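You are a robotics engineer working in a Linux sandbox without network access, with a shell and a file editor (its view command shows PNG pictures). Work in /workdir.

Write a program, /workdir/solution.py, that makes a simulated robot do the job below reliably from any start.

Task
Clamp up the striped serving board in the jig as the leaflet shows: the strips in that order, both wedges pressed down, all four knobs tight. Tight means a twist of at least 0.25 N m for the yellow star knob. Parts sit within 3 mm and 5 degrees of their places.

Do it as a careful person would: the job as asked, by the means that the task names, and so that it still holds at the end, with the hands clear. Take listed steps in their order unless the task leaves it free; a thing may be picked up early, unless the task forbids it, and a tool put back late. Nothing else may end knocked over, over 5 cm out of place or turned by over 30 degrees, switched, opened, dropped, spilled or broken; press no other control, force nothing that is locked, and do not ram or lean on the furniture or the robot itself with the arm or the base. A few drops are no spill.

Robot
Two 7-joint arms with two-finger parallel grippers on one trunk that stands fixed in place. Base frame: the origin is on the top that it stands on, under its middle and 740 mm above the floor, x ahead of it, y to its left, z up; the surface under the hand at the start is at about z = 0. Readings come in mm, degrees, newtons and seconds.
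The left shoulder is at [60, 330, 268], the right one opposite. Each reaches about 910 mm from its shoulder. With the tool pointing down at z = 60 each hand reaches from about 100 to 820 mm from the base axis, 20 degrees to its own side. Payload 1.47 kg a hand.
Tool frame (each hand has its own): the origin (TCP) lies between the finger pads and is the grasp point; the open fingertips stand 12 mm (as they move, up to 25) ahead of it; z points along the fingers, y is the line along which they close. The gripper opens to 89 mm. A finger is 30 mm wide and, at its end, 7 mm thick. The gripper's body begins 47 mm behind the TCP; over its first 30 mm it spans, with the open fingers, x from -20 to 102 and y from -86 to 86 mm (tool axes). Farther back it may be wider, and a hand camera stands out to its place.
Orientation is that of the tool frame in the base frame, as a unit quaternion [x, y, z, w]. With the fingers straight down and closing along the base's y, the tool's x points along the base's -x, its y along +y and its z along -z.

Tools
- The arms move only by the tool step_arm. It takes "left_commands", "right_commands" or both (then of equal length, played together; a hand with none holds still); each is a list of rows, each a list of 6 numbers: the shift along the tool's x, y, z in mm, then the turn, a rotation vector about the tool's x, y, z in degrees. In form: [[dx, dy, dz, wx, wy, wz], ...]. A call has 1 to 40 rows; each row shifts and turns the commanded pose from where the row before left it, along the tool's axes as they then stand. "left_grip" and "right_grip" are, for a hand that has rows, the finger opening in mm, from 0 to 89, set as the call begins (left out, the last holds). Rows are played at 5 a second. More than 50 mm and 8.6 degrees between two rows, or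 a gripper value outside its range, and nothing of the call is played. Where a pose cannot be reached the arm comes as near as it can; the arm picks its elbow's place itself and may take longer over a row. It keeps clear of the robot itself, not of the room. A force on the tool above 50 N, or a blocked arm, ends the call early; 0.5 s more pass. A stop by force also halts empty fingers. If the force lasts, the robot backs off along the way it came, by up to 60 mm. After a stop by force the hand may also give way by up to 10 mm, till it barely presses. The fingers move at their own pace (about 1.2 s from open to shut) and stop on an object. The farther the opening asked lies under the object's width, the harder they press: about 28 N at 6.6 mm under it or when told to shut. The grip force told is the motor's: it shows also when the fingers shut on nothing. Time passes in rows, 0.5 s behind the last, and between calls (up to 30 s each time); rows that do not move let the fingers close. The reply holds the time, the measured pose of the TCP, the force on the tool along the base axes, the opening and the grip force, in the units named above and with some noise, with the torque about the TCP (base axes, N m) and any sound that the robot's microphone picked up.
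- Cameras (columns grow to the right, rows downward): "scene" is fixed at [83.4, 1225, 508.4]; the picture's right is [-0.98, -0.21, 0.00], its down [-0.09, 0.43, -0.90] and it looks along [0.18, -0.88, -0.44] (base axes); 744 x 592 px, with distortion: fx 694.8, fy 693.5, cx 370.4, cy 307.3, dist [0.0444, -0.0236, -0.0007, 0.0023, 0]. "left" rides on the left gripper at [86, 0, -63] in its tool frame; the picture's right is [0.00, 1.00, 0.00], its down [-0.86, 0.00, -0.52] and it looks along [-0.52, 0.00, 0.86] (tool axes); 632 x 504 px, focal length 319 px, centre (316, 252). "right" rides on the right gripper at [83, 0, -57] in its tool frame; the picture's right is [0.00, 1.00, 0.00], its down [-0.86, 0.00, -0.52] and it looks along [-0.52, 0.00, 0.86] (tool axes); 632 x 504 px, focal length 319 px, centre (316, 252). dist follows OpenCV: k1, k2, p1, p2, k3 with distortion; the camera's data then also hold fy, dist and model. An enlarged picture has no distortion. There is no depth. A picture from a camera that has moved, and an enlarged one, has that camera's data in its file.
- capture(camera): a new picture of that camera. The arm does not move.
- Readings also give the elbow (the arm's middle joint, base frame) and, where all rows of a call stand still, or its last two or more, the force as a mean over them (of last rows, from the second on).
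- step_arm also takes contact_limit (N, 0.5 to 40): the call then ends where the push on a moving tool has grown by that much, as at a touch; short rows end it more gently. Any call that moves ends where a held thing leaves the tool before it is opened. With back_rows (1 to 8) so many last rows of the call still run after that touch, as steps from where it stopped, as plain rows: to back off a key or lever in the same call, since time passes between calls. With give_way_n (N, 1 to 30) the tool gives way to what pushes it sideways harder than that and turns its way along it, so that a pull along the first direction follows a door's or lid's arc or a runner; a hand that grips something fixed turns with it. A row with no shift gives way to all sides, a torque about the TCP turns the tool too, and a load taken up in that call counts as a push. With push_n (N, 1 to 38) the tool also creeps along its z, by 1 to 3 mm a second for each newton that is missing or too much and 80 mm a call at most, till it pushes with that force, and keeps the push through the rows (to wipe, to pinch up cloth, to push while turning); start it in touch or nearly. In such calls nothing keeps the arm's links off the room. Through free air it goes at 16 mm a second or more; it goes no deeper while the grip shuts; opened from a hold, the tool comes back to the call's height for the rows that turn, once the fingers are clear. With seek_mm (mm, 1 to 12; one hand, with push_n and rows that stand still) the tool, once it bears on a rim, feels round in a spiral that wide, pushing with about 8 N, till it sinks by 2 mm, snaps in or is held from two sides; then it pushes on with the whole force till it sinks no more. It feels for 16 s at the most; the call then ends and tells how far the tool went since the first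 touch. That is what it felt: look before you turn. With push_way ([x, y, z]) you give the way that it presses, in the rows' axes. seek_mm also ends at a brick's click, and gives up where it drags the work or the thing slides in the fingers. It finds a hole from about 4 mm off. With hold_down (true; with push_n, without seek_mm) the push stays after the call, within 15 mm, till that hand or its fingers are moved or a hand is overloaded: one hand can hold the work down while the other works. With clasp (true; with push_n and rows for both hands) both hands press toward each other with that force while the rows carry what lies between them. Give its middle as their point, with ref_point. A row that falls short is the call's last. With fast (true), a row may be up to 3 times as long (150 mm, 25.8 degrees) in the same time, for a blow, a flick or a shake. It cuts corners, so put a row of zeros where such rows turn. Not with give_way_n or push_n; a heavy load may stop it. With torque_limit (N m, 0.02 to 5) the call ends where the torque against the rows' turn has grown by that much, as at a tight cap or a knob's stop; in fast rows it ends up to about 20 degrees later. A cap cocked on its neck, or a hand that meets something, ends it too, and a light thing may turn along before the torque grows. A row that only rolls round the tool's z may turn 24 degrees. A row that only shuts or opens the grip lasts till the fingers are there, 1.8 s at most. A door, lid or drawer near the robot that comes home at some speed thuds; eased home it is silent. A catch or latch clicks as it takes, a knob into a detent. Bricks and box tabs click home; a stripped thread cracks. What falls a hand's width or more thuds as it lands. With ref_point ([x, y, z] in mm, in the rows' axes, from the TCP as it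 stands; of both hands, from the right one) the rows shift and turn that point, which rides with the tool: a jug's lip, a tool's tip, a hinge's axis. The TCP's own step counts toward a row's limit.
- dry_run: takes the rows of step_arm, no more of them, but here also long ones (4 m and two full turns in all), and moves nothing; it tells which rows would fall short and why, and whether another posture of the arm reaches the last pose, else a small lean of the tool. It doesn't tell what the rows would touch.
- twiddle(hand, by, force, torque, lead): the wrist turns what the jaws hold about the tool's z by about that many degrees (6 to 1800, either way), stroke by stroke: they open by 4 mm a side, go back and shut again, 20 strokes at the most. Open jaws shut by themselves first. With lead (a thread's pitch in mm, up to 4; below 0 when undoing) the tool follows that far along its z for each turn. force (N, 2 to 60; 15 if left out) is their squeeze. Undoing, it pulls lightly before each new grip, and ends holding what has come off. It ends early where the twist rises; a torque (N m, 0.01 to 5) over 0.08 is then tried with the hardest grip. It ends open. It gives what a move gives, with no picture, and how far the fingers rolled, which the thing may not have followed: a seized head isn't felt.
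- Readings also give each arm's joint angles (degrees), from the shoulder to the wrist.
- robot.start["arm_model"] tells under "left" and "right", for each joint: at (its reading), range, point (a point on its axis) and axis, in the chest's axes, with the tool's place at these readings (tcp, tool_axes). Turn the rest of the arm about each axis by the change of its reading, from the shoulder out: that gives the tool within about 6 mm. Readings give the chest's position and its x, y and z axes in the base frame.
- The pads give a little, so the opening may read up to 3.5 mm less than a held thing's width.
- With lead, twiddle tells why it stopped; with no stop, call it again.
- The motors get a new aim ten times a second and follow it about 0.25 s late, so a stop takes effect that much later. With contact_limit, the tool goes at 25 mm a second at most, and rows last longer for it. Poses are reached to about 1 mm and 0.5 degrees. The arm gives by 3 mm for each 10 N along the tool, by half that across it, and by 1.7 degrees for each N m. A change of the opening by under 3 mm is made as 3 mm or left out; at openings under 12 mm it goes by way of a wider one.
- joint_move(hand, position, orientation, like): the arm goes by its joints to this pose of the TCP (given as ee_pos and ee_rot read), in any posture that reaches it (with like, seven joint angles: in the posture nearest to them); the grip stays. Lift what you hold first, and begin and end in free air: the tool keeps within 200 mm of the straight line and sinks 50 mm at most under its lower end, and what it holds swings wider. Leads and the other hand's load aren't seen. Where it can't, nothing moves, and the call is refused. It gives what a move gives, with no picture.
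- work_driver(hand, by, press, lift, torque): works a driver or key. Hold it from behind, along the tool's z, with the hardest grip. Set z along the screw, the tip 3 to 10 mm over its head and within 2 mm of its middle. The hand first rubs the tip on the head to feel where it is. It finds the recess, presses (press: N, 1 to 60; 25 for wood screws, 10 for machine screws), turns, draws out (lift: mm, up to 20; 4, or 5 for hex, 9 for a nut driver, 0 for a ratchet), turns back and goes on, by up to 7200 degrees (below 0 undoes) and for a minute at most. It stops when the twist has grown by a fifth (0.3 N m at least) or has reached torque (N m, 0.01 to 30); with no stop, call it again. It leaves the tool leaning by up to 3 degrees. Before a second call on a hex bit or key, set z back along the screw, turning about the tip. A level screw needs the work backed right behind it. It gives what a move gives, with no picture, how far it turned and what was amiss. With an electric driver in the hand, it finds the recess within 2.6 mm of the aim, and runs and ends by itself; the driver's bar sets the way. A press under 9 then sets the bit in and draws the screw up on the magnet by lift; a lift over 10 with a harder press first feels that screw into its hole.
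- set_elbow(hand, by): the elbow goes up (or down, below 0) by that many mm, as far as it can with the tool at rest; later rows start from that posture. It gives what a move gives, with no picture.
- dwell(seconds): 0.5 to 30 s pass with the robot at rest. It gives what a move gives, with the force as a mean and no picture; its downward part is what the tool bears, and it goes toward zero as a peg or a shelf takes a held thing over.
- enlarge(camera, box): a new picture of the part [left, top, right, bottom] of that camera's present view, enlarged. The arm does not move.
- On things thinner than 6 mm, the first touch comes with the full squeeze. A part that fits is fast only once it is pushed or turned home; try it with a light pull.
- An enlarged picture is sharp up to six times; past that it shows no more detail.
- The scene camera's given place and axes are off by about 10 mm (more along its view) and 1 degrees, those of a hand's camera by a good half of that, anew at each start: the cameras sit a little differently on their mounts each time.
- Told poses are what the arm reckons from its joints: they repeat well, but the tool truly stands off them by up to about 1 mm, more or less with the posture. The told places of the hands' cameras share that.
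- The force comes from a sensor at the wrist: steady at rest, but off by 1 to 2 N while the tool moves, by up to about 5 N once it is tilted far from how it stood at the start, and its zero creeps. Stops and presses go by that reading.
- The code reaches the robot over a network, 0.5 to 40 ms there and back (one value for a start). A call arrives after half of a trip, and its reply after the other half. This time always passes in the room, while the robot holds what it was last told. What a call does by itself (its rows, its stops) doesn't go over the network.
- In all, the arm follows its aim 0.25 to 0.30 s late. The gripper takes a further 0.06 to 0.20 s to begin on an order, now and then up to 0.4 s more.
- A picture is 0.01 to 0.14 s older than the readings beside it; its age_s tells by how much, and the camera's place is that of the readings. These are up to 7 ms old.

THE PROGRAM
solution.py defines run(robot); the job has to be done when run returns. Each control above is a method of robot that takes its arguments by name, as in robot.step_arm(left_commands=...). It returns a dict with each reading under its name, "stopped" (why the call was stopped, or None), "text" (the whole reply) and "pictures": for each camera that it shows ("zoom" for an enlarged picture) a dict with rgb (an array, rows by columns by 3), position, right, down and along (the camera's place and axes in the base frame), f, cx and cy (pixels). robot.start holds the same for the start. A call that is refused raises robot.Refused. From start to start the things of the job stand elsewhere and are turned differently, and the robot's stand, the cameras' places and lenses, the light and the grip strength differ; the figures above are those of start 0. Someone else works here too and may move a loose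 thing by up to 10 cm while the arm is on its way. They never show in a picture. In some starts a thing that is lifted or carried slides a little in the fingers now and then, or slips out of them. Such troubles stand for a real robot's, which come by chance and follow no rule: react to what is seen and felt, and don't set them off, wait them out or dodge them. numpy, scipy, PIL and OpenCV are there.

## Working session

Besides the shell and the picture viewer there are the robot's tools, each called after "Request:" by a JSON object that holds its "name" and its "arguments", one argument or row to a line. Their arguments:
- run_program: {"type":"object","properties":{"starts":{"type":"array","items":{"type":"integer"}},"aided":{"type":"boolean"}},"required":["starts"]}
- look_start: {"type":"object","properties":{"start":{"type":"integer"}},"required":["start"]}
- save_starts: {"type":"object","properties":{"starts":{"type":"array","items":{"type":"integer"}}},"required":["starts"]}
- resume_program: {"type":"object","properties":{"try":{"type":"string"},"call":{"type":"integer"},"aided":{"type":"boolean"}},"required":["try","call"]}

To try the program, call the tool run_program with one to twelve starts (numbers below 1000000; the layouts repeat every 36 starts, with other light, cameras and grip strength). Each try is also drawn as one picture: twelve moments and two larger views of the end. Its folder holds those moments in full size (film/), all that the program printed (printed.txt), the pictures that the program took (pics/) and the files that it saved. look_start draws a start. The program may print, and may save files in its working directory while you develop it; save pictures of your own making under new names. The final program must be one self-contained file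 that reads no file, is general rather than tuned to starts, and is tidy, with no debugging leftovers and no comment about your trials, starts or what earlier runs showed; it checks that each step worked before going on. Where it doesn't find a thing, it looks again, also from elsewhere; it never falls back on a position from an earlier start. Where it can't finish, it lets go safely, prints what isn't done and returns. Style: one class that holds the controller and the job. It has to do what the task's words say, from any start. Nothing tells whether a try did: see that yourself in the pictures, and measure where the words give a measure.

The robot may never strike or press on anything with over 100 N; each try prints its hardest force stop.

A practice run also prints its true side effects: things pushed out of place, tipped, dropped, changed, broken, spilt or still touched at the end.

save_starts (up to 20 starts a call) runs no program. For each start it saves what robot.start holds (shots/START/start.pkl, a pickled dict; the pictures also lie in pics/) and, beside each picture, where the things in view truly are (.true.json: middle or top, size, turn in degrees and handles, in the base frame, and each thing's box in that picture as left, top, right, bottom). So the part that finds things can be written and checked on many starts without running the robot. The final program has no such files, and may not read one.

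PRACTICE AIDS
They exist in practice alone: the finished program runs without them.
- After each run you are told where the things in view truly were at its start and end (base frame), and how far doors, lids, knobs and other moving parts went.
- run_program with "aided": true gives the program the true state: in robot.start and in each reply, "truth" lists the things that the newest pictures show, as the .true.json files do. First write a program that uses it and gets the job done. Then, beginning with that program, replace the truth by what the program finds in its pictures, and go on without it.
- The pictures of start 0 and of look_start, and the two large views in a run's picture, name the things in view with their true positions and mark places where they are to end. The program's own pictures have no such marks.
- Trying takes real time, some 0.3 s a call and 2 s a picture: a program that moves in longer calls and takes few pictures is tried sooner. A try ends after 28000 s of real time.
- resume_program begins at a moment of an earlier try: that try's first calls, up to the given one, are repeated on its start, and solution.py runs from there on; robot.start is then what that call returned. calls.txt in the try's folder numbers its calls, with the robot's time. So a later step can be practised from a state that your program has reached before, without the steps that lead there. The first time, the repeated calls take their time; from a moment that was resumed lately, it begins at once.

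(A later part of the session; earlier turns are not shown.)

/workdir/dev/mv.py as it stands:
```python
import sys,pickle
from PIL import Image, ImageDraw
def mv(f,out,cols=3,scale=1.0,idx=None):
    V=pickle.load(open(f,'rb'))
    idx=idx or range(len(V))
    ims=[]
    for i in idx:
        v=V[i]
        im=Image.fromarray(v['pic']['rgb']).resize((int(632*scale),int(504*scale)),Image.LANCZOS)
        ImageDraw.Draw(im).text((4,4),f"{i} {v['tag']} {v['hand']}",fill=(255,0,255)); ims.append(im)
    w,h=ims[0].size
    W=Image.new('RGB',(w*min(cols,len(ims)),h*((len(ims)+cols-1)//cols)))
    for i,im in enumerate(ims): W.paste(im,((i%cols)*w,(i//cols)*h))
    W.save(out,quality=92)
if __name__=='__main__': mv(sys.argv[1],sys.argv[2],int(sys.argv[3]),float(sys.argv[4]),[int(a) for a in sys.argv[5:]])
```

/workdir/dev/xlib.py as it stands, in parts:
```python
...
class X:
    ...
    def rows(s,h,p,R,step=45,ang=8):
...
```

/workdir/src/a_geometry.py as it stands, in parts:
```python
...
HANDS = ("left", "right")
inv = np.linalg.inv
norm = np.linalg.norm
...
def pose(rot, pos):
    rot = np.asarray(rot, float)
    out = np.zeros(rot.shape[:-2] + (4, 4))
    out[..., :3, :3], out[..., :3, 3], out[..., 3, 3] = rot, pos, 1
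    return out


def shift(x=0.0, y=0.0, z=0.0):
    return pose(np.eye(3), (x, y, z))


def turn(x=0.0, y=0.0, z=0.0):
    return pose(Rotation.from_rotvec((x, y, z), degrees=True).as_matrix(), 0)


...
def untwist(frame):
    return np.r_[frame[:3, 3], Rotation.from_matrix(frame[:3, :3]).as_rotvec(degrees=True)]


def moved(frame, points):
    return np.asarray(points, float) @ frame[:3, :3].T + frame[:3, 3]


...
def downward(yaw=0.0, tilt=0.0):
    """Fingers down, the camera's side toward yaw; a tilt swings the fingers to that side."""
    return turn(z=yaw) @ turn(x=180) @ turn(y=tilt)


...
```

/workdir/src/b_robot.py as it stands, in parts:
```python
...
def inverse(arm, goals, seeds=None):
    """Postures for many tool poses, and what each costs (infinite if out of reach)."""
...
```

View /tmp/m.jpg

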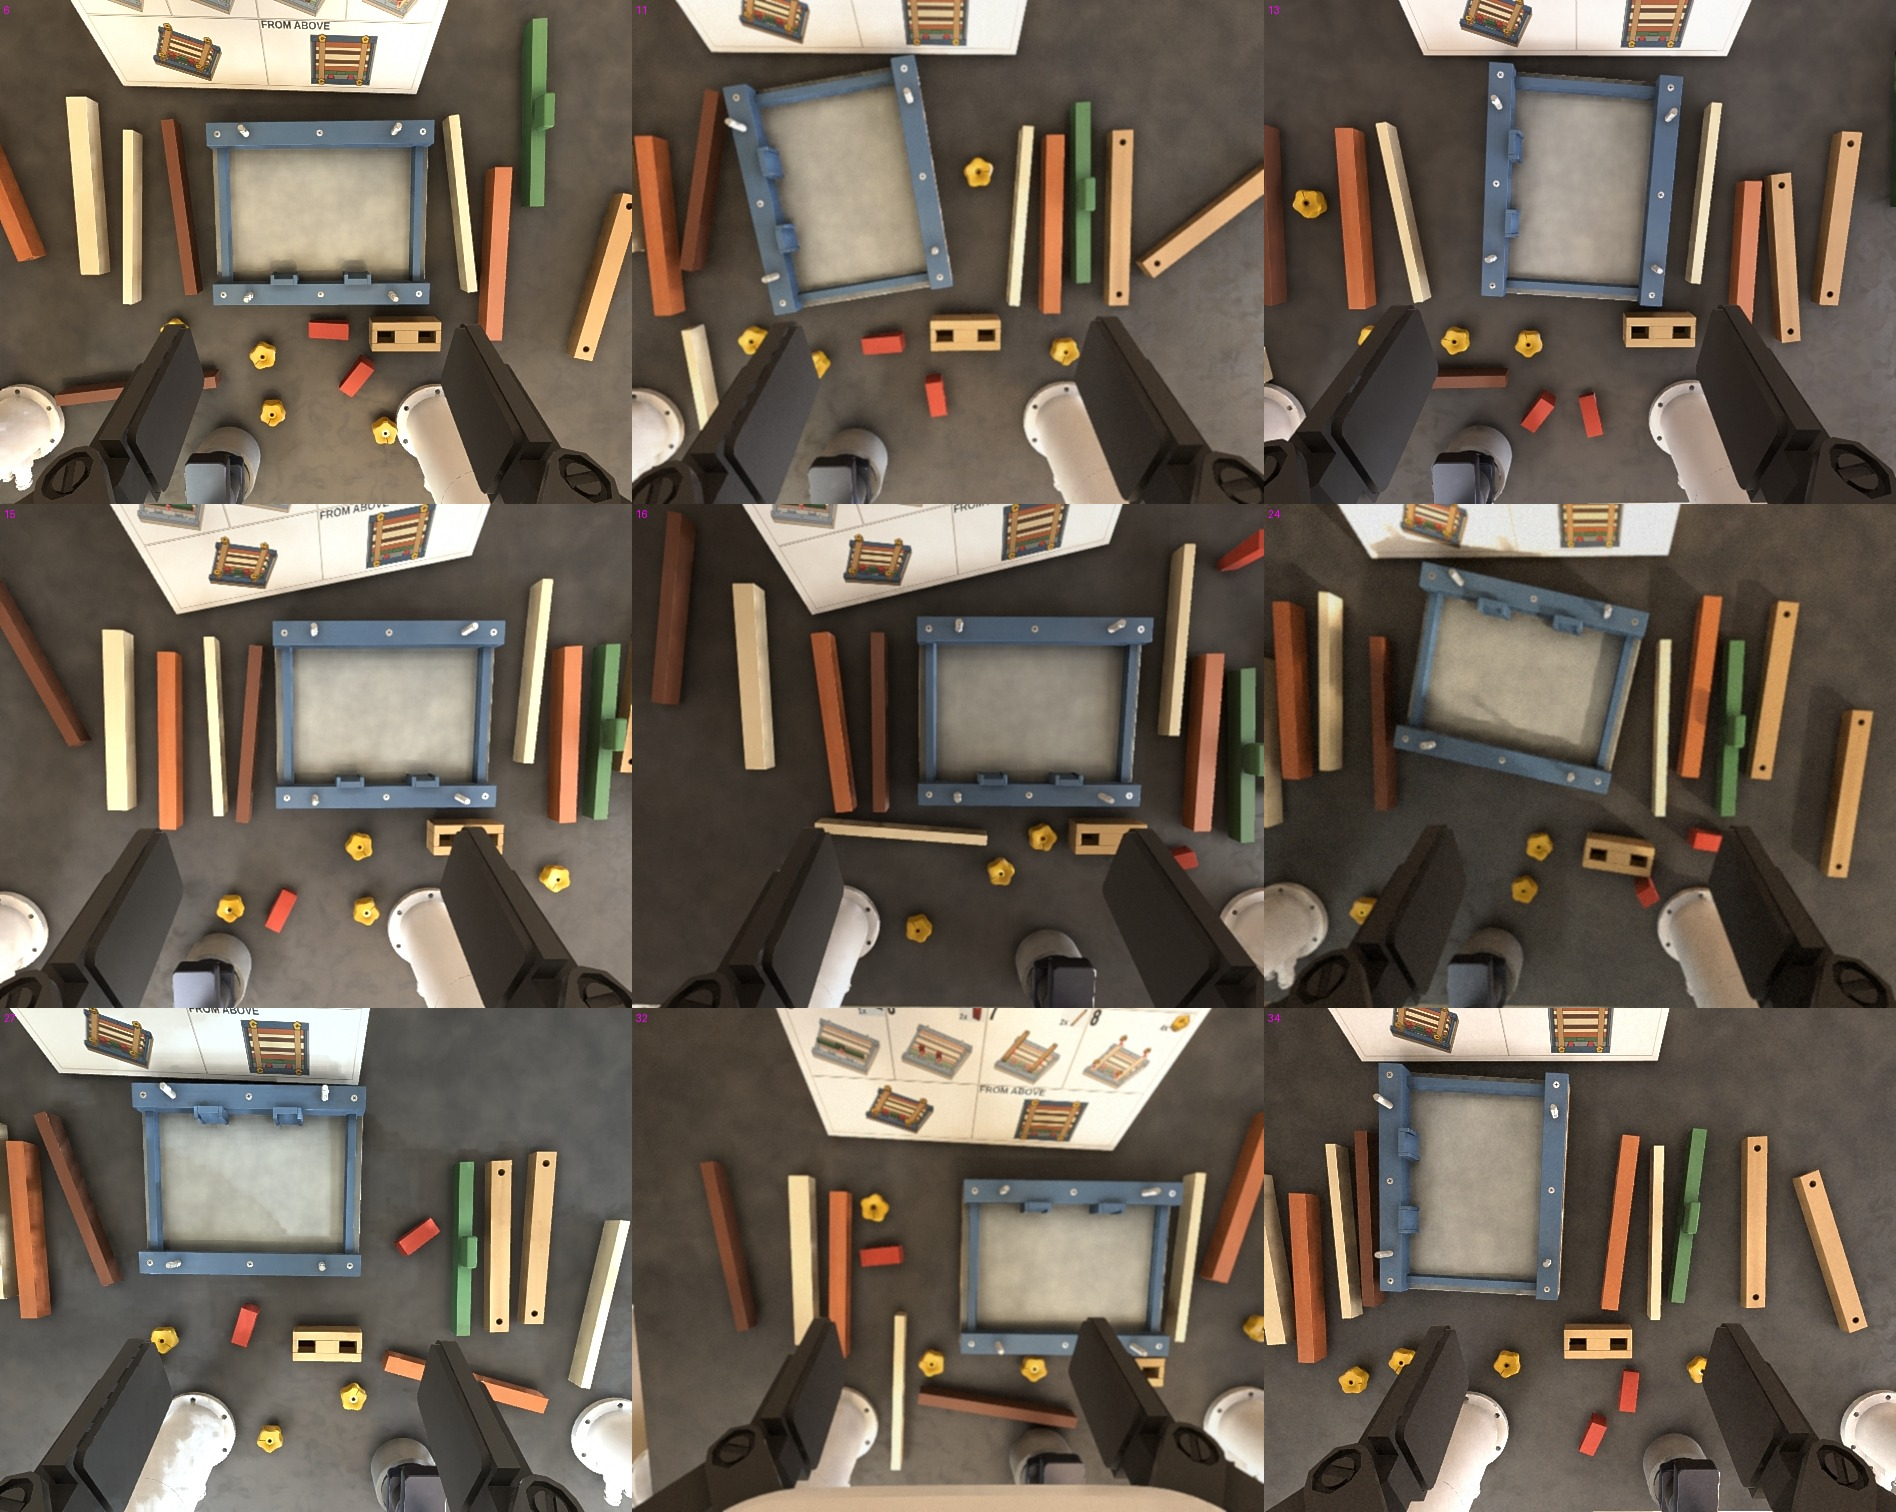

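```bash
cd /workdir; cat > dev/ylib.py <<'EOF'

import pickle
class Y:
    def __init__(s,robot):
        s.r=robot; s.last=robot.start; S=robot.start; s.arms={}; s.log=open('log.txt','w'); s.views=[]
        for h in HANDS:
            if 'arm_model' in S:
                m=S['arm_model'][h];c=pose(np.array(S['chest axes']).T,S['chest position'])
                s.arms[h]=Record(at=np.array(m['at']),range=np.array(m['range']),point=moved(c,m['point']),axis=np.array(m['axis'])@c[:3,:3].T,tool=c@pose(np.array(m['tool_axes']).T,m['tcp']))
        if not s.arms:
            S=pickle.load(open('/workdir/shots/0/start.pkl','rb'))
            for h in HANDS:
                m=S['arm_model'][h];c=pose(np.array(S['chest axes']).T,S['chest position'])
                s.arms[h]=Record(at=np.array(m['at']),range=np.array(m['range']),point=moved(c,m['point']),axis=np.array(m['axis'])@c[:3,:3].T,tool=c@pose(np.array(m['tool_axes']).T,m['tcp']))
    def p(s,*a): print(*a,file=s.log,flush=True)
    def tool(s,h): return pose(Rotation.from_quat(s.last[h+'_ee_rot']).as_matrix(),s.last[h+'_ee_pos'])
    def call(s,name,h,tag='',**k):
        r=getattr(s.r,name)(**k); s.last=r
        t=r['text']; 
        extra=' | '.join(l for l in t.split('\n') if not l.startswith(('left_','right_','chest','time_s')))
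        s.p(tag,name,'t',r['time_s'],'p',r[h+'_ee_pos'],'F',r[h+'_contact_force'],'T',r[h+'_torque'],'o',r[h+'_opening'],r[h+'_grasp_force'],'j7',r[h+'_joint angles'][6],'stop',r['stopped'],extra[:400])
        return r
    def go(s,h,*Ts,step=45,ang=8,grip=None,tag='',hold=0,**k):
        T0=s.tool(h); rows=[]
        for T in Ts:
            rv=untwist(inv(T0)@T)[3:]; d=T[:3,3]-T0[:3,3]
            n=max(1,int(np.ceil(max(norm(d)/step,norm(rv)/ang))))
            R=T0[:3,:3]
            for i in range(n):
                rows.append([*map(float,R.T@d/n),*map(float,rv/n)]); R=R@turn(*rv/n)[:3,:3]
            T0=T
        rows+=[[0]*6]*hold
        if grip is not None:k[h+'_grip']=grip
        while rows:
            r=s.call('step_arm',h,tag,**{h+'_commands':rows[:40]},**k); rows=rows[40:]
            if r['stopped']:break
        s.p('    err',np.round(s.tool(h)[:3,3]-T[:3,3],1),np.round(untwist(inv(T)@s.tool(h))[3:],1))
        return r
    def still(s,h,n=1,grip=None,tag='',**k):
        if grip is not None:k[h+'_grip']=grip
        return s.call('step_arm',h,tag,**{h+'_commands':[[0]*6]*n},**k)
    def jm(s,h,T):
        q,c=inverse(s.arms[h],T)
        s.call('joint_move',h,hand=h,position=T[:3,3].tolist(),orientation=Rotation.from_matrix(T[:3,:3]).as_quat().tolist(),like=q[0].tolist())
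    def shot(s,h,tag):
        r=s.r.capture(camera=h); s.views.append(dict(tag=tag,hand=h,tool=s.tool(h),pic=r['pictures'][h],opening=s.last[h+'_opening'],truth=r.get('truth')))
        pickle.dump(s.views,open('views.pkl','wb'))
        return r.get('truth')
def up(T,z): return shift(z=z)@T
EOF
python - <<'EOF'
import json
th={}
for c in ['scene','left','right']:
    for t in json.load(open(f'/workdir/shots/0/pics/000_{c}.true.json'))['things']:
        th[(t['name'],tuple(t['centre']))]=t
for t in th.values(): print({k:v for k,v in t.items() if k!='box'})
EOF
```

```text
{'name': 'clamping jig', 'centre': [387.0, 200.0, 40.0], 'size': [300.0, 246.0, 79.0], 'yaw': -90.0, 'tilt': 0, 'foot_top_z': [0.0, 79.0]}
{'name': 'cherry strip', 'centre': [368.0, 503.0, 13.0], 'size': [250.0, 24.0, 25.0], 'yaw': 4.0, 'tilt': 0, 'foot_top_z': [0.0, 25.0]}
{'name': 'narrow maple strip', 'centre': [416.0, 10.0, 13.0], 'size': [250.0, 14.0, 25.0], 'yaw': -1.0, 'tilt': 0, 'foot_top_z': [0.0, 25.0]}
{'name': 'walnut strip', 'centre': [483.0, 406.0, 13.0], 'size': [250.0, 18.0, 25.0], 'yaw': 0.0, 'tilt': 0, 'foot_top_z': [0.0, 25.0]}
{'name': 'wide maple strip', 'centre': [432.0, 579.0, 13.0], 'size': [250.0, 28.0, 25.0], 'yaw': -9.0, 'tilt': 0, 'foot_top_z': [0.0, 25.0]}
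{'name': 'walnut strip', 'centre': [274.0, 700.0, 13.0], 'size': [250.0, 18.0, 25.0], 'yaw': -20.0, 'tilt': 0, 'foot_top_z': [0.0, 25.0]}
{'name': 'narrow maple strip', 'centre': [357.0, 449.0, 13.0], 'size': [250.0, 14.0, 25.0], 'yaw': 0.0, 'tilt': 0, 'foot_top_z': [0.0, 25.0]}
{'name': 'cherry strip', 'centre': [412.0, -58.0, 13.0], 'size': [250.0, 24.0, 25.0], 'yaw': -2.0, 'tilt': 0, 'foot_top_z': [0.0, 25.0]}
{'name': 'pressure bar', 'centre': [389.0, -115.0, 22.0], 'size': [250.0, 20.0, 44.0], 'yaw': 5.0, 'tilt': 0, 'foot_top_z': [0.0, 44.0]}
{'name': 'wedge', 'centre': [163.0, 21.0, 7.0], 'size': [24.0, 23.0, 60.0], 'yaw': 20.0, 'tilt': 82, 'foot_top_z': [-8.0, 22.0]}
{'name': 'oak clamping bar', 'centre': [347.0, -175.0, 9.0], 'size': [28.0, 248.0, 18.0], 'yaw': 89.0, 'tilt': 0, 'foot_top_z': [0.0, 18.0]}
{'name': 'wedge', 'centre': [104.0, -1.0, 7.0], 'size': [24.0, 23.0, 60.0], 'yaw': -24.0, 'tilt': 82, 'foot_top_z': [-8.0, 22.0]}
{'name': 'oak clamping bar', 'centre': [449.0, -289.0, 9.0], 'size': [28.0, 248.0, 18.0], 'yaw': -112.0, 'tilt': 0, 'foot_top_z': [0.0, 18.0]}
{'name': 'yellow star knob', 'centre': [140.0, 117.0, 11.0], 'size': [38.0, 36.0, 22.0], 'yaw': 166.0, 'tilt': 0, 'foot_top_z': [0.0, 22.0]}
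{'name': 'yellow star knob', 'centre': [212.0, 339.0, 11.0], 'size': [38.0, 36.0, 22.0], 'yaw': -106.0, 'tilt': 0, 'foot_top_z': [0.0, 22.0]}
{'name': 'yellow star knob', 'centre': [215.0, -39.0, 11.0], 'size': [38.0, 36.0, 22.0], 'yaw': 39.0, 'tilt': 0, 'foot_top_z': [0.0, 22.0]}
```

```bash
cd /workdir; cat src/a_geometry.py src/b_robot.py dev/ylib.py - > solution.py <<'EOF'
def run(robot):
    y=Y(robot); J=shift(387,200,0)@turn(z=-90)
    park={h:shift(293,s*563,400)@downward(s*45) for h,s in zip(HANDS,(1,-1))}
    y.jm('right',park['right'])
    L=[('left',368,503,4,24),('left',357,449,0,14),('left',483,406,0,18),('left',432,579,-9,28),('left',274,700,-20,18),('right',416,10,-1,14),('right',412,-58,-2,24)]
    edge=93; cur='left'
    for i,(h,x,yy,a,w) in enumerate(L):
        if h!=cur: y.jm(cur,park[cur]); cur=h
        P=shift(x,yy,0)@turn(z=a); g=shift(45,0,29)@downward(0)
        y.jm(h,up(P@g,130))
        y.go(h,up(P@g,40),grip=w+14,hold=2)
        if i in(0,2): y.shot(h,f'pre{i}')
        y.go(h,P@g,step=20,tag='down')
        y.still(h,1,grip=w-8,tag='shut')
        y.go(h,up(P@g,100),tag='lift')
        if i in(0,2): y.shot(h,f'lift{i}')
        G=J@shift(0,edge-w/2-13,28)@turn(z=0 if h=='left' else 180)
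        y.go(h,up(G@g,72),up(G@g,30),tag='carry')
        if i in(0,2,6): y.shot(h,f'over{i}')
        y.go(h,up(G@g,12),step=10,tag='lower')
        y.go(h,up(G@g,0.5),step=3,contact_limit=8,tag='set')
        y.still(h,1,grip=w+6,tag='open')
        y.go(h,up(G@g,35),tag='up')
        S=J@shift(0,edge-w-13-4-8-4,28+29)@turn(z=0 if h=='left' else 180)@downward(0)
        y.go(h,up(S,35),grip=8,hold=3)
        y.go(h,S,step=15)
        E=J@shift(0,edge-w-12+3,28+29)@turn(z=0 if h=='left' else 180)@downward(0)
        y.go(h,E,step=2,contact_limit=10,tag='push')
        y.p('   pushed to',moved(inv(J),y.tool(h)[:3,3]),'expect',edge-w-12)
        y.go(h,S,up(S,100))
        edge-=w
    h='right'
    P=shift(389,-115,0)@turn(z=5); g=shift(0,0,52)@downward(0)
    y.jm(h,up(P@g,130)); y.go(h,up(P@g,40),grip=34,hold=2); y.shot(h,'prePB')
    y.go(h,P@g,step=20); y.still(h,1,grip=12,tag='shut'); y.go(h,up(P@g,100),tag='lift'); y.shot(h,'liftPB')
    G=J@shift(0,edge-10-6,28)@turn(z=180)
    y.go(h,up(G@g,72),up(G@g,35),tag='carry'); y.shot(h,'overPB')
    y.go(h,up(G@g,12),step=10,tag='lower');y.go(h,up(G@g,0.5),step=3,contact_limit=8,tag='set')
    y.go(h,J@shift(0,edge-10+3,28.5)@turn(z=180)@g,step=2,contact_limit=10,tag='push')
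    y.p('   pushed to',moved(inv(J),y.tool(h)[:3,3]),'expect',edge-10)
    y.still(h,1,grip=34,tag='open'); y.go(h,up(y.tool(h),120),grip=89); y.shot(h,'done')
    y.jm(h,shift(100,-20,200)@downward(60,15)); y.shot(h,'wedges')
EOF
```

```text
(no output)
```

Request:
{"name": "run_program", "arguments": {
  "starts": [0],
  "aided": true
}}

```text
start 0: the program ran to its end; ended at 174 s after 124 calls; force stops 2, the hardest at 50 N; side effects: none; picture: runs/009_start0/film.png
truly, at the start (base frame, mm): clamping jig middle [387.0, 200.0, 40.0], turned -90.0 degrees; cherry strip middle [368.0, 503.0, 13.0], turned 4.0 degrees; narrow maple strip middle [416.0, 10.0, 13.0], turned -1.0 degrees; walnut strip middle [483.0, 406.0, 13.0], turned 0.0 degrees; wide maple strip middle [432.0, 579.0, 13.0], turned -9.0 degrees; walnut strip middle [274.0, 700.0, 13.0], turned -20.0 degrees; narrow maple strip middle [357.0, 449.0, 13.0], turned 0.0 degrees; cherry strip middle [412.0, -58.0, 13.0], turned -2.0 degrees; pressure bar middle [389.0, -115.0, 22.0], turned 5.0 degrees; wedge middle [163.0, 21.0, 7.0], turned 20.0 degrees; oak clamping bar middle [347.0, -175.0, 9.0], turned 89.0 degrees; wedge middle [104.0, -1.0, 7.0], turned -24.0 degrees; oak clamping bar middle [449.0, -289.0, 9.0], turned -112.0 degrees; yellow star knob middle [140.0, 117.0, 11.0], turned 166.0 degrees; yellow star knob middle [212.0, 339.0, 11.0], turned -106.0 degrees; yellow star knob middle [215.0, -39.0, 11.0], turned 39.0 degrees
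truly, at the end (base frame, mm): clamping jig middle [387.0, 200.0, 40.0], turned -90.0 degrees; cherry strip middle [468.0, 200.0, 41.0], turned -90.0 degrees; narrow maple strip middle [359.0, 200.0, 41.0], turned 90.0 degrees; walnut strip middle [433.0, 200.0, 41.0], turned -90.0 degrees; wide maple strip middle [399.0, 200.0, 41.0], turned -90.0 degrees; walnut strip middle [376.0, 201.0, 41.0], turned -90.0 degrees; narrow maple strip middle [449.0, 199.0, 41.0], turned -90.0 degrees; cherry strip middle [322.0, 199.0, 40.0], turned 91.0 degrees; pressure bar middle [326.0, 199.0, 74.0], turned 90.0 degrees; wedge middle [163.0, 21.0, 7.0], turned 20.0 degrees; oak clamping bar middle [347.0, -175.0, 9.0], turned 89.0 degrees; wedge middle [104.0, -1.0, 7.0], turned -24.0 degrees; oak clamping bar middle [449.0, -289.0, 9.0], turned -112.0 degrees; yellow star knob middle [140.0, 117.0, 11.0], turned 166.0 degrees; yellow star knob middle [212.0, 339.0, 11.0], turned -106.0 degrees; yellow star knob middle [87.0, 217.0, 11.0], turned -177.0 degrees
```

```bash
cd /workdir; cut -c1-230 runs/009_start0/log.txt | sed -n '1,32p;170,230p'; python dev/mv.py runs/009_start0/views.pkl /tmp/m.jpg 4 0.75
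```

```text
 joint_move t 3.5 p [292.7, -562.7, 400.1] F [0.0, -0.1, 0.0] T [0.02, 0.0, 0.0] o 88.8 0.1 j7 1.0 stop None 
 joint_move t 7.5 p [412.8, 506.4, 158.8] F [0.1, 0.2, 0.3] T [-0.02, 0.02, 0.0] o 88.8 0.0 j7 -23.0 stop None 
 step_arm t 9.4 p [412.7, 505.9, 68.9] F [0.3, 0.0, 0.0] T [0.01, 0.05, 0.0] o 37.5 0.0 j7 -22.4 stop None left joints allow a turn about the tool's z of: [150.0, -190.0]
    err [-0.2 -0.2 -0.1] [0.2 0.2 0.2]
down step_arm t 10.3 p [412.6, 506.0, 28.7] F [0.2, -0.3, -0.1] T [0.05, 0.04, 0.0] o 37.5 0.0 j7 -21.7 stop None left joints allow a turn about the tool's z of: [160.0, -240.0]
    err [-0.3 -0.1 -0.3] [ 0.  -0.1 -0.1]
shut step_arm t 12.3 p [412.6, 506.9, 28.8] F [0.3, 0.1, 0.0] T [-0.01, -0.01, 0.0] o 24.0 27.7 j7 -22.0 stop None left joints allow a turn about the tool's z of: [160.0, -240.0]
lift step_arm t 13.4 p [413.4, 505.0, 129.5] F [0.1, 0.0, -0.8] T [0.0, -0.03, 0.0] o 24.0 27.1 j7 -22.6 stop None left joints allow a turn about the tool's z of: [150.0, -200.0]
    err [ 0.5 -1.1  0.5] [ 0.  -0.1 -0. ]
carry step_arm t 16.6 p [456.6, 155.1, 88.0] F [0.1, 0.0, -0.8] T [-0.04, 0.02, 0.0] o 24.0 27.6 j7 -63.6 stop None left joints allow a turn about the tool's z of: [110.0, -240.0]
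    err [1.6 0.1 1. ] [0.2 0.3 0. ]
lower step_arm t 17.6 p [454.2, 155.6, 67.8] F [0.3, 0.1, -0.7] T [-0.06, 0.04, 0.0] o 24.0 26.9 j7 -61.6 stop None left joints allow a turn about the tool's z of: [150.0, -240.0]
    err [-0.8  0.6 -1.2] [-0.1 -0.1 -0.1]
set step_arm t 18.7 p [454.4, 155.5, 67.3] F [-0.2, 0.3, 0.5] T [-0.04, 0.02, 0.01] o 24.0 27.4 j7 -61.4 stop stopped in row 3 (left hand): the force on the tool changed by as much as was asked; the commanded pose now lies on the 
    err [-0.6  0.5  9.8] [ 0.  -0.2 -0.2]
open step_arm t 19.9 p [454.4, 155.5, 67.3] F [0.2, -0.1, 0.3] T [0.01, 0.03, 0.01] o 30.0 0.1 j7 -61.4 stop None left joints allow a turn about the tool's z of: [150.0, -240.0]
up step_arm t 20.6 p [454.7, 155.4, 91.8] F [0.0, 0.0, 0.1] T [0.0, 0.0, 0.0] o 30.0 0.0 j7 -63.2 stop None left joints allow a turn about the tool's z of: [110.0, -240.0]
    err [-0.3  0.4 -0.2] [ 0.1 -0.1 -0.2]
 step_arm t 22.2 p [427.4, 199.7, 92.4] F [0.0, 0.0, 0.2] T [0.01, 0.0, 0.0] o 8.5 0.1 j7 -71.3 stop None left joints allow a turn about the tool's z of: [100.0, -240.0]
    err [ 0.4 -0.3  0.4] [ 0.1 -0.2  0.3]
 step_arm t 23.4 p [427.4, 199.3, 70.2] F [0.1, 0.7, 1.3] T [0.02, 0.02, 0.02] o 8.5 0.0 j7 -69.9 stop stopped in row 3 (left hand): the force on the tool passed its limit at 50 N (the readings are from after the stop); the comman
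    err [ 0.4 -0.7 13.2] [ 0.1  0.2 -0.2]
push step_arm t 24.9 p [434.1, 199.1, 70.2] F [-0.3, 0.5, 0.7] T [-0.01, 0.01, 0.0] o 8.5 0.1 j7 -69.7 stop stopped in row 5 (left hand): the force on the tool changed by as much as was asked; the commanded pose now lies on the ro
    err [-12.9  -0.9  13.2] [ 0.4  0.2 -0.2]
   pushed to [ 0.9 47.1 70.2] expect 57
 step_arm t 26.3 p [426.2, 200.0, 157.1] F [0.2, 0.0, 0.3] T [0.01, 0.03, -0.01] o 8.5 0.0 j7 -73.9 stop None left joints allow a turn about the tool's z of: [100.0, -290.0] | stops so far: 1, the hardest at 50 N
    err [-0.8  0.   0.1] [ 0.   0.  -0.2]
 joint_move t 28.2 p [401.3, 449.4, 158.7] F [0.2, 0.0, 0.1] T [0.0, 0.03, 0.0] o 8.5 0.2 j7 -19.2 stop None stops so far: 1, the hardest at 50 N
 step_arm t 29.6 p [402.3, 448.8, 69.1] F [0.2, 0.2, 0.2] T [-0.03, 0.03, 0.0] o 28.5 0.1 j7 -19.1 stop None left joints allow a turn about the tool's z of: [150.0, -190.0] | stops so far: 1, the hardest at 50 N
    err [ 0.3 -0.2  0.1] [ 0.  -0.2 -0. ]
down step_arm t 30.8 p [402.4, 448.8, 29.2] F [0.3, 0.4, 0.0] T [-0.05, 0.05, 0.01] o 28.5 0.1 j7 -19.3 stop None left joints allow a turn about the tool's z of: [160.0, -200.0] | stops so far: 1, the hardest at 50 N
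    err [ 0.4 -0.2  0.2] [0.  0.1 0. ]
    err [ 1.7  1.9 12.7] [-0.4  0.2  0. ]
set step_arm t 145.6 p [340.8, 248.6, 78.3] F [-0.7, -0.7, 0.5] T [-0.02, -0.05, -0.02] o 24.0 27.0 j7 -16.4 stop stopped in row 5 (right hand): the force on the tool changed by as much as was asked; the commanded pose now lies on
    err [ 1.8  3.6 20.8] [-0.7  0.7  0.2]
open step_arm t 147.3 p [340.8, 248.8, 77.8] F [-0.3, 0.1, 0.8] T [0.0, -0.04, 0.0] o 30.5 0.5 j7 -16.3 stop None right joints allow a turn about the tool's z of: [220.0, -170.0] | stops so far: 2, the hardest at 50 N
up step_arm t 148.1 p [338.3, 244.9, 90.8] F [-0.7, 0.1, -0.7] T [-0.01, -0.09, 0.0] o 30.5 0.0 j7 -16.9 stop None right joints allow a turn about the tool's z of: [210.0, -170.0] | stops so far: 2, the hardest at 50 N
    err [-0.7 -0.1 -1.2] [ 0.2 -0.   0.2]
 step_arm t 149.6 p [311.6, 199.6, 92.0] F [-0.2, 0.0, -0.5] T [0.0, -0.02, 0.01] o 8.5 0.0 j7 -16.5 stop None right joints allow a turn about the tool's z of: [230.0, -180.0] | stops so far: 2, the hardest at 50 N
    err [ 0.6 -0.4  0. ] [ 0.2  0.  -0.3]
 step_arm t 151.3 p [315.7, 201.9, 75.8] F [-1.3, -12.1, 30.5] T [-0.46, -0.17, 0.04] o 5.2 4.8 j7 -14.8 stop None right joints allow a turn about the tool's z of: [230.0, -180.0] | stops so far: 2, the hardest at 50 N
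    err [ 4.7  1.9 18.8] [-1.2  0.2  0.2]
push step_arm t 152.8 p [316.0, 203.6, 76.5] F [-1.9, -1.2, 4.1] T [-0.02, 0.04, -0.02] o 3.5 0.0 j7 -15.3 stop stopped in row 5 (right hand): the force on the tool changed by as much as was asked; the commanded pose now lies on t
    err [-15.    3.6  19.5] [-0.9  0.2 -0.2]
   pushed to [ -3.6 -71.   76.5] expect -59
 step_arm t 154.3 p [310.6, 199.2, 155.7] F [-0.3, -0.1, -0.5] T [0.0, -0.04, 0.0] o 7.5 0.1 j7 -17.1 stop None right joints allow a turn about the tool's z of: [210.0, -180.0] | stops so far: 2, the hardest at 50 N
    err [-0.4 -0.8 -1.3] [-0.2  0.1  0.3]
 joint_move t 156.1 p [388.9, -115.2, 182.3] F [0.0, 0.0, -0.7] T [-0.01, 0.01, 0.0] o 7.5 0.0 j7 27.9 stop None stops so far: 2, the hardest at 50 N
 step_arm t 157.7 p [389.0, -115.3, 91.3] F [-0.2, -0.2, -0.4] T [0.02, -0.03, 0.01] o 33.5 0.0 j7 27.5 stop None right joints allow a turn about the tool's z of: [140.0, -200.0] | stops so far: 2, the hardest at 50 N
    err [ 0.  -0.3 -0.7] [ 0.1 -0.2 -0.4]
 step_arm t 158.6 p [389.7, -115.1, 52.6] F [-0.1, -0.2, -0.2] T [0.02, -0.01, 0.01] o 33.5 0.1 j7 29.1 stop None right joints allow a turn about the tool's z of: [150.0, -200.0] | stops so far: 2, the hardest at 50 N
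    err [ 0.7 -0.1  0.6] [-0.4 -0.2  0.2]
shut step_arm t 159.8 p [389.3, -115.3, 52.1] F [-0.1, -0.1, -0.2] T [0.03, -0.02, 0.02] o 14.0 16.8 j7 29.1 stop None right joints allow a turn about the tool's z of: [150.0, -200.0] | stops so far: 2, the hardest at 50 N
lift step_arm t 160.9 p [387.6, -115.7, 152.0] F [-0.4, -0.3, -1.0] T [0.04, -0.05, 0.0] o 14.0 16.4 j7 28.0 stop None right joints allow a turn about the tool's z of: [150.0, -210.0] | stops so far: 2, the hardest at 50 N
    err [-1.4 -0.7  0. ] [ 0.  -0.   0.1]
carry step_arm t 164.1 p [325.5, 201.1, 115.6] F [-0.1, -0.3, -1.1] T [0.05, -0.01, 0.0] o 14.0 17.0 j7 -19.8 stop None right joints allow a turn about the tool's z of: [210.0, -180.0] | stops so far: 2, the hardest at 50 N
    err [1.5 1.1 0.6] [-0.2  0.2 -0.2]
lower step_arm t 165.2 p [325.6, 201.8, 102.4] F [-0.7, -2.6, 13.0] T [0.0, 0.09, 0.0] o 14.0 17.2 j7 -19.4 stop None right joints allow a turn about the tool's z of: [230.0, -180.0] | stops so far: 2, the hardest at 50 N
    err [ 1.6  1.8 10.4] [-0.4  0.7  0. ]
set step_arm t 166.8 p [325.1, 201.2, 98.9] F [-0.5, -0.1, 0.3] T [-0.03, -0.06, 0.01] o 14.0 16.1 j7 -19.2 stop stopped in row 5 (right hand): the force on the tool changed by as much as was asked; the commanded pose now lies on 
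    err [ 1.1  1.2 18.4] [-0.2  0.2  0.2]
push step_arm t 168.4 p [326.2, 200.3, 99.3] F [0.6, -0.3, 0.2] T [0.02, -0.03, -0.01] o 14.0 16.5 j7 -19.5 stop stopped in row 6 (right hand): the force on the tool changed by as much as was asked; the commanded pose now lies on 
    err [-6.8  0.3 18.8] [ 0.2 -0.1  0. ]
   pushed to [ -0.3 -60.8  99.3] expect -57
open step_arm t 169.6 p [325.1, 199.5, 98.2] F [-0.1, -0.1, -0.3] T [0.02, -0.01, 0.0] o 34.5 0.0 j7 -19.2 stop None right joints allow a turn about the tool's z of: [230.0, -180.0] | stops so far: 2, the hardest at 50 N
 step_arm t 171.3 p [324.5, 199.0, 218.2] F [-0.2, -0.2, -0.5] T [0.03, -0.03, 0.0] o 88.8 0.0 j7 -21.1 stop None right joints allow a turn about the tool's z of: [210.0, -170.0] | stops so far: 2, the hardest at 50 N
    err [-0.6 -0.5  0. ] [0.  0.3 0.2]
 joint_move t 173.6 p [99.8, -19.9, 199.9] F [0.1, 0.1, -0.4] T [-0.01, 0.01, 0.02] o 88.8 0.1 j7 29.5 stop None stops so far: 2, the hardest at 50 N
```

View /tmp/m.jpg

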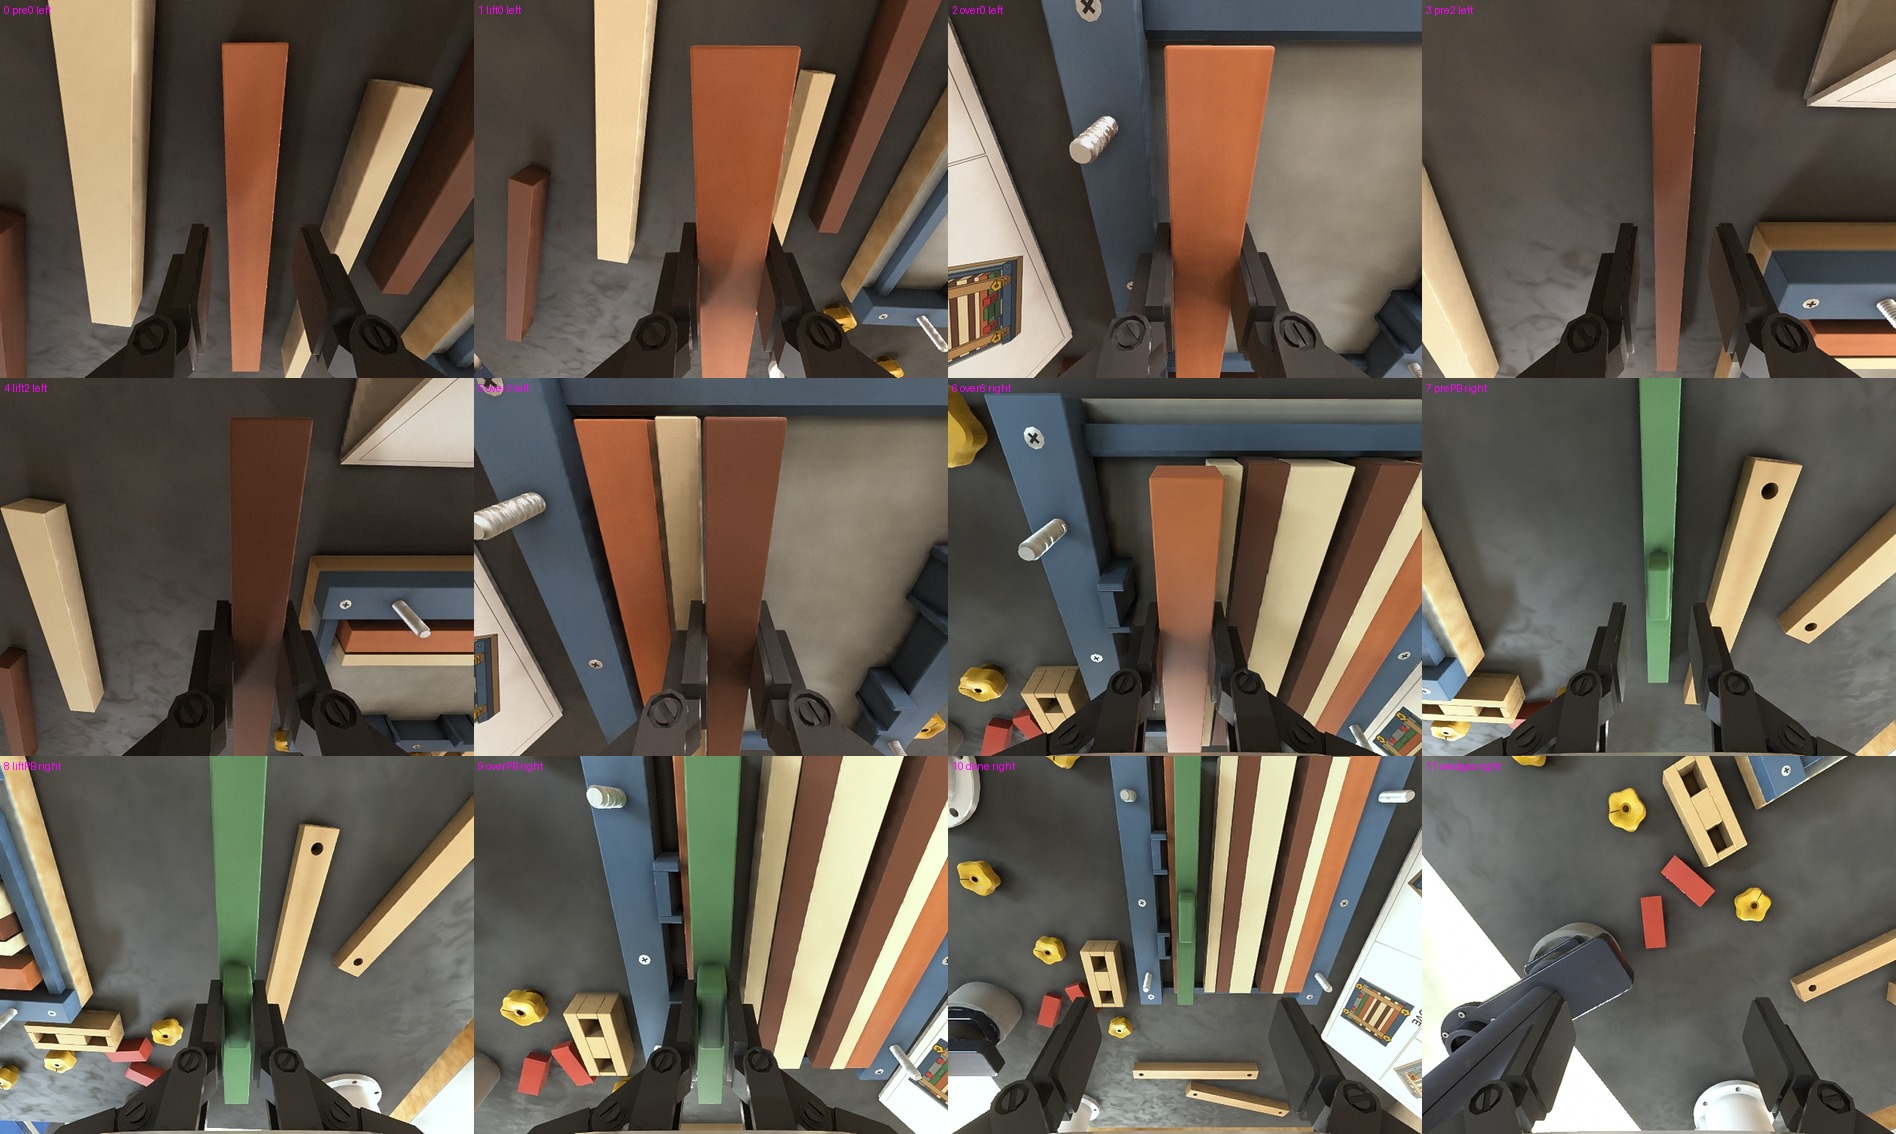

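```bash
cd /workdir; grep -E -A1 '^(set|push|lower)|passed its limit' runs/009_start0/log.txt | grep -v '^--' | sed -e 's/step_arm//; s/left joints allow.*//; s/right joints allow.*//; s/the force on the tool//' | cut -c1-170; grep -m1 '^set' runs/009_start0/log.txt; grep -m1 'passed its' runs/009_start0/log.txt
```

```text
lower  t 17.6 p [454.2, 155.6, 67.8] F [0.3, 0.1, -0.7] T [-0.06, 0.04, 0.0] o 24.0 26.9 j7 -61.6 stop None 
    err [-0.8  0.6 -1.2] [-0.1 -0.1 -0.1]
set  t 18.7 p [454.4, 155.5, 67.3] F [-0.2, 0.3, 0.5] T [-0.04, 0.02, 0.01] o 24.0 27.4 j7 -61.4 stop stopped in row 3 (left hand):  changed by as much as was asked; the 
    err [-0.6  0.5  9.8] [ 0.  -0.2 -0.2]
  t 23.4 p [427.4, 199.3, 70.2] F [0.1, 0.7, 1.3] T [0.02, 0.02, 0.02] o 8.5 0.0 j7 -69.9 stop stopped in row 3 (left hand):  passed its limit at 50 N (the readings are f
    err [ 0.4 -0.7 13.2] [ 0.1  0.2 -0.2]
push  t 24.9 p [434.1, 199.1, 70.2] F [-0.3, 0.5, 0.7] T [-0.01, 0.01, 0.0] o 8.5 0.1 j7 -69.7 stop stopped in row 5 (left hand):  changed by as much as was asked; the co
    err [-12.9  -0.9  13.2] [ 0.4  0.2 -0.2]
lower  t 37.5 p [438.3, 154.9, 78.1] F [-4.7, 3.2, 18.1] T [0.08, -0.08, 0.04] o 14.0 23.1 j7 -63.2 stop None 
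    err [ 2.3 -0.1  9.1] [ 0.6  0.1 -0.2]
set  t 38.6 p [437.6, 154.7, 78.2] F [-0.8, 0.6, 1.5] T [-0.04, 0.01, 0.01] o 14.0 23.1 j7 -63.5 stop stopped in row 3 (left hand):  changed by as much as was asked; the 
    err [ 1.6 -0.3 20.7] [ 0.3  0.2 -0.1]
  t 43.3 p [412.9, 200.3, 70.4] F [0.1, 0.2, 0.1] T [-0.02, 0.02, 0.01] o 8.5 0.1 j7 -70.3 stop stopped in row 3 (left hand):  passed its limit at 50 N (the readings are 
    err [-0.1  0.3 13.4] [ 0.2  0.2 -0.1]
push  t 44.9 p [417.8, 200.2, 70.1] F [-1.6, 0.4, 3.9] T [0.0, -0.03, 0.0] o 8.0 0.1 j7 -70.2 stop stopped in row 5 (left hand):  changed by as much as was asked; the com
    err [-15.2   0.2  13.1] [ 0.2  0.2 -0.1]
lower  t 57.7 p [423.7, 153.4, 77.9] F [-3.9, 2.3, 17.4] T [-0.03, -0.11, -0.01] o 18.0 19.8 j7 -62.7 stop None 
    err [ 3.7 -1.6  8.9] [ 0.9 -0.1  0.2]
set  t 58.8 p [423.5, 153.3, 78.3] F [-1.0, 0.1, 1.5] T [-0.02, -0.01, 0.01] o 18.0 18.9 j7 -63.5 stop stopped in row 3 (left hand):  changed by as much as was asked; the
    err [ 3.5 -1.7 20.8] [0.1 0.2 0.1]
push  t 66.6 p [408.5, 200.2, 57.3] F [-4.4, 0.3, 2.5] T [-0.07, -0.01, -0.01] o 8.5 0.0 j7 -69.8 stop stopped in row 11 (left hand):  changed by as much as was asked; th
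    err [-6.5  0.2  0.3] [-0.2 -0.   0.3]
lower  t 79.2 p [397.1, 155.3, 70.1] F [0.4, -0.4, -0.4] T [-0.02, 0.04, 0.0] o 28.0 27.5 j7 -62.0 stop None 
    err [0.1 0.3 1.1] [ 0.2 -0.2 -0.2]
set  t 79.9 p [397.3, 155.3, 70.1] F [0.0, 0.4, 0.6] T [-0.12, -0.01, 0.0] o 28.0 27.8 j7 -62.0 stop stopped in row 1 (left hand):  changed by as much as was asked; the c
    err [ 0.3  0.3 12.6] [ 0.1 -0.2 -0.3]
push  t 86.2 p [377.8, 199.0, 69.8] F [-1.3, 0.7, 4.1] T [-0.05, -0.02, 0.0] o 8.0 0.0 j7 -70.5 stop stopped in row 4 (left hand):  changed by as much as was asked; the c
    err [-9.2 -1.  12.8] [1.5 0.1 0. ]
lower  t 99.9 p [376.0, 155.0, 78.1] F [-4.3, 2.4, 19.9] T [0.05, -0.09, -0.01] o 18.0 23.2 j7 -66.1 stop None 
    err [2.  0.  9.1] [0.8 0.2 0.2]
set  t 101.0 p [375.0, 155.9, 78.2] F [-0.5, 0.0, 1.1] T [-0.03, -0.03, 0.0] o 18.0 23.3 j7 -66.5 stop stopped in row 3 (left hand):  changed by as much as was asked; the
    err [ 1.   0.9 20.7] [0.5 0.2 0.2]
push  t 106.8 p [360.5, 199.0, 69.7] F [-0.9, 0.7, 5.4] T [-0.06, 0.0, 0.0] o 8.8 0.0 j7 -74.7 stop stopped in row 4 (left hand):  changed by as much as was asked; the co
    err [-8.5 -1.  12.7] [ 1.7  0.2 -0.2]
lower  t 122.5 p [358.9, 246.3, 77.7] F [-2.4, -2.3, 9.7] T [-0.14, -0.11, -0.12] o 14.0 20.1 j7 -18.5 stop None 
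    err [0.9 1.3 8.7] [-0.4  0.1  0.2]
set  t 123.7 p [359.7, 245.8, 77.9] F [-0.9, -0.6, 0.2] T [0.0, -0.09, -0.02] o 14.0 20.3 j7 -18.7 stop stopped in row 3 (right hand):  changed by as much as was asked; t
    err [ 1.7  0.8 20.4] [-0.1  0.1  0.2]
push  t 130.2 p [344.0, 202.3, 69.9] F [-2.1, -1.4, 3.6] T [-0.03, -0.06, -0.02] o 8.8 0.2 j7 -17.8 stop stopped in row 7 (right hand):  changed by as much as was asked; 
    err [-11.    2.3  12.9] [-0.9  0.1  0.2]
lower  t 144.1 p [340.7, 246.9, 81.7] F [-2.7, -4.8, 15.1] T [-0.23, -0.14, -0.15] o 24.0 27.3 j7 -16.8 stop None 
    err [ 1.7  1.9 12.7] [-0.4  0.2  0. ]
set  t 145.6 p [340.8, 248.6, 78.3] F [-0.7, -0.7, 0.5] T [-0.02, -0.05, -0.02] o 24.0 27.0 j7 -16.4 stop stopped in row 5 (right hand):  changed by as much as was asked;
    err [ 1.8  3.6 20.8] [-0.7  0.7  0.2]
push  t 152.8 p [316.0, 203.6, 76.5] F [-1.9, -1.2, 4.1] T [-0.02, 0.04, -0.02] o 3.5 0.0 j7 -15.3 stop stopped in row 5 (right hand):  changed by as much as was asked; t
    err [-15.    3.6  19.5] [-0.9  0.2 -0.2]
lower  t 165.2 p [325.6, 201.8, 102.4] F [-0.7, -2.6, 13.0] T [0.0, 0.09, 0.0] o 14.0 17.2 j7 -19.4 stop None 
    err [ 1.6  1.8 10.4] [-0.4  0.7  0. ]
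set  t 166.8 p [325.1, 201.2, 98.9] F [-0.5, -0.1, 0.3] T [-0.03, -0.06, 0.01] o 14.0 16.1 j7 -19.2 stop stopped in row 5 (right hand):  changed by as much as was asked; 
    err [ 1.1  1.2 18.4] [-0.2  0.2  0.2]
push  t 168.4 p [326.2, 200.3, 99.3] F [0.6, -0.3, 0.2] T [0.02, -0.03, -0.01] o 14.0 16.5 j7 -19.5 stop stopped in row 6 (right hand):  changed by as much as was asked; 
    err [-6.8  0.3 18.8] [ 0.2 -0.1  0. ]
set step_arm t 18.7 p [454.4, 155.5, 67.3] F [-0.2, 0.3, 0.5] T [-0.04, 0.02, 0.01] o 24.0 27.4 j7 -61.4 stop stopped in row 3 (left hand): the force on the tool changed by as much as was asked; the commanded pose now lies on the row's line, as far along as the tool got left joints allow a turn about the tool's z of: [150.0, -240.0] | stopped in row 3 (left hand): the force on the tool changed by as much as was asked; the commanded pose now lies on the row's line, as far along as the tool got
 step_arm t 23.4 p [427.4, 199.3, 70.2] F [0.1, 0.7, 1.3] T [0.02, 0.02, 0.02] o 8.5 0.0 j7 -69.9 stop stopped in row 3 (left hand): the force on the tool passed its limit at 50 N (the readings are from after the stop); the commanded pose is now the measured one left joints allow a turn about the tool's z of: [100.0, -240.0] | stops so far: 1, the hardest at 50 N | stopped in row 3 (left hand): the force on the tool passed its limit at 50 N (the readings are from after the stop); the commanded pose is now the measured one
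```

```bash
cd /workdir; python - <<'EOF'
import pickle
from PIL import Image
V=pickle.load(open('runs/009_start0/views.pkl','rb'))
a=Image.fromarray(V[0]['pic']['rgb']).crop((150,280,560,504)).point(lambda v:min(255,int((v/255)**0.5*300))).resize((1230,672),Image.LANCZOS)
b=Image.fromarray(V[2]['pic']['rgb']).crop((150,280,560,504)).point(lambda v:min(255,int((v/255)**0.5*300))).resize((1230,672),Image.LANCZOS)
W=Image.new('RGB',(1230,1344));W.paste(a,(0,0));W.paste(b,(0,672));W.save('/tmp/m.jpg',quality=92)
EOF
```

```text
(no output)
```

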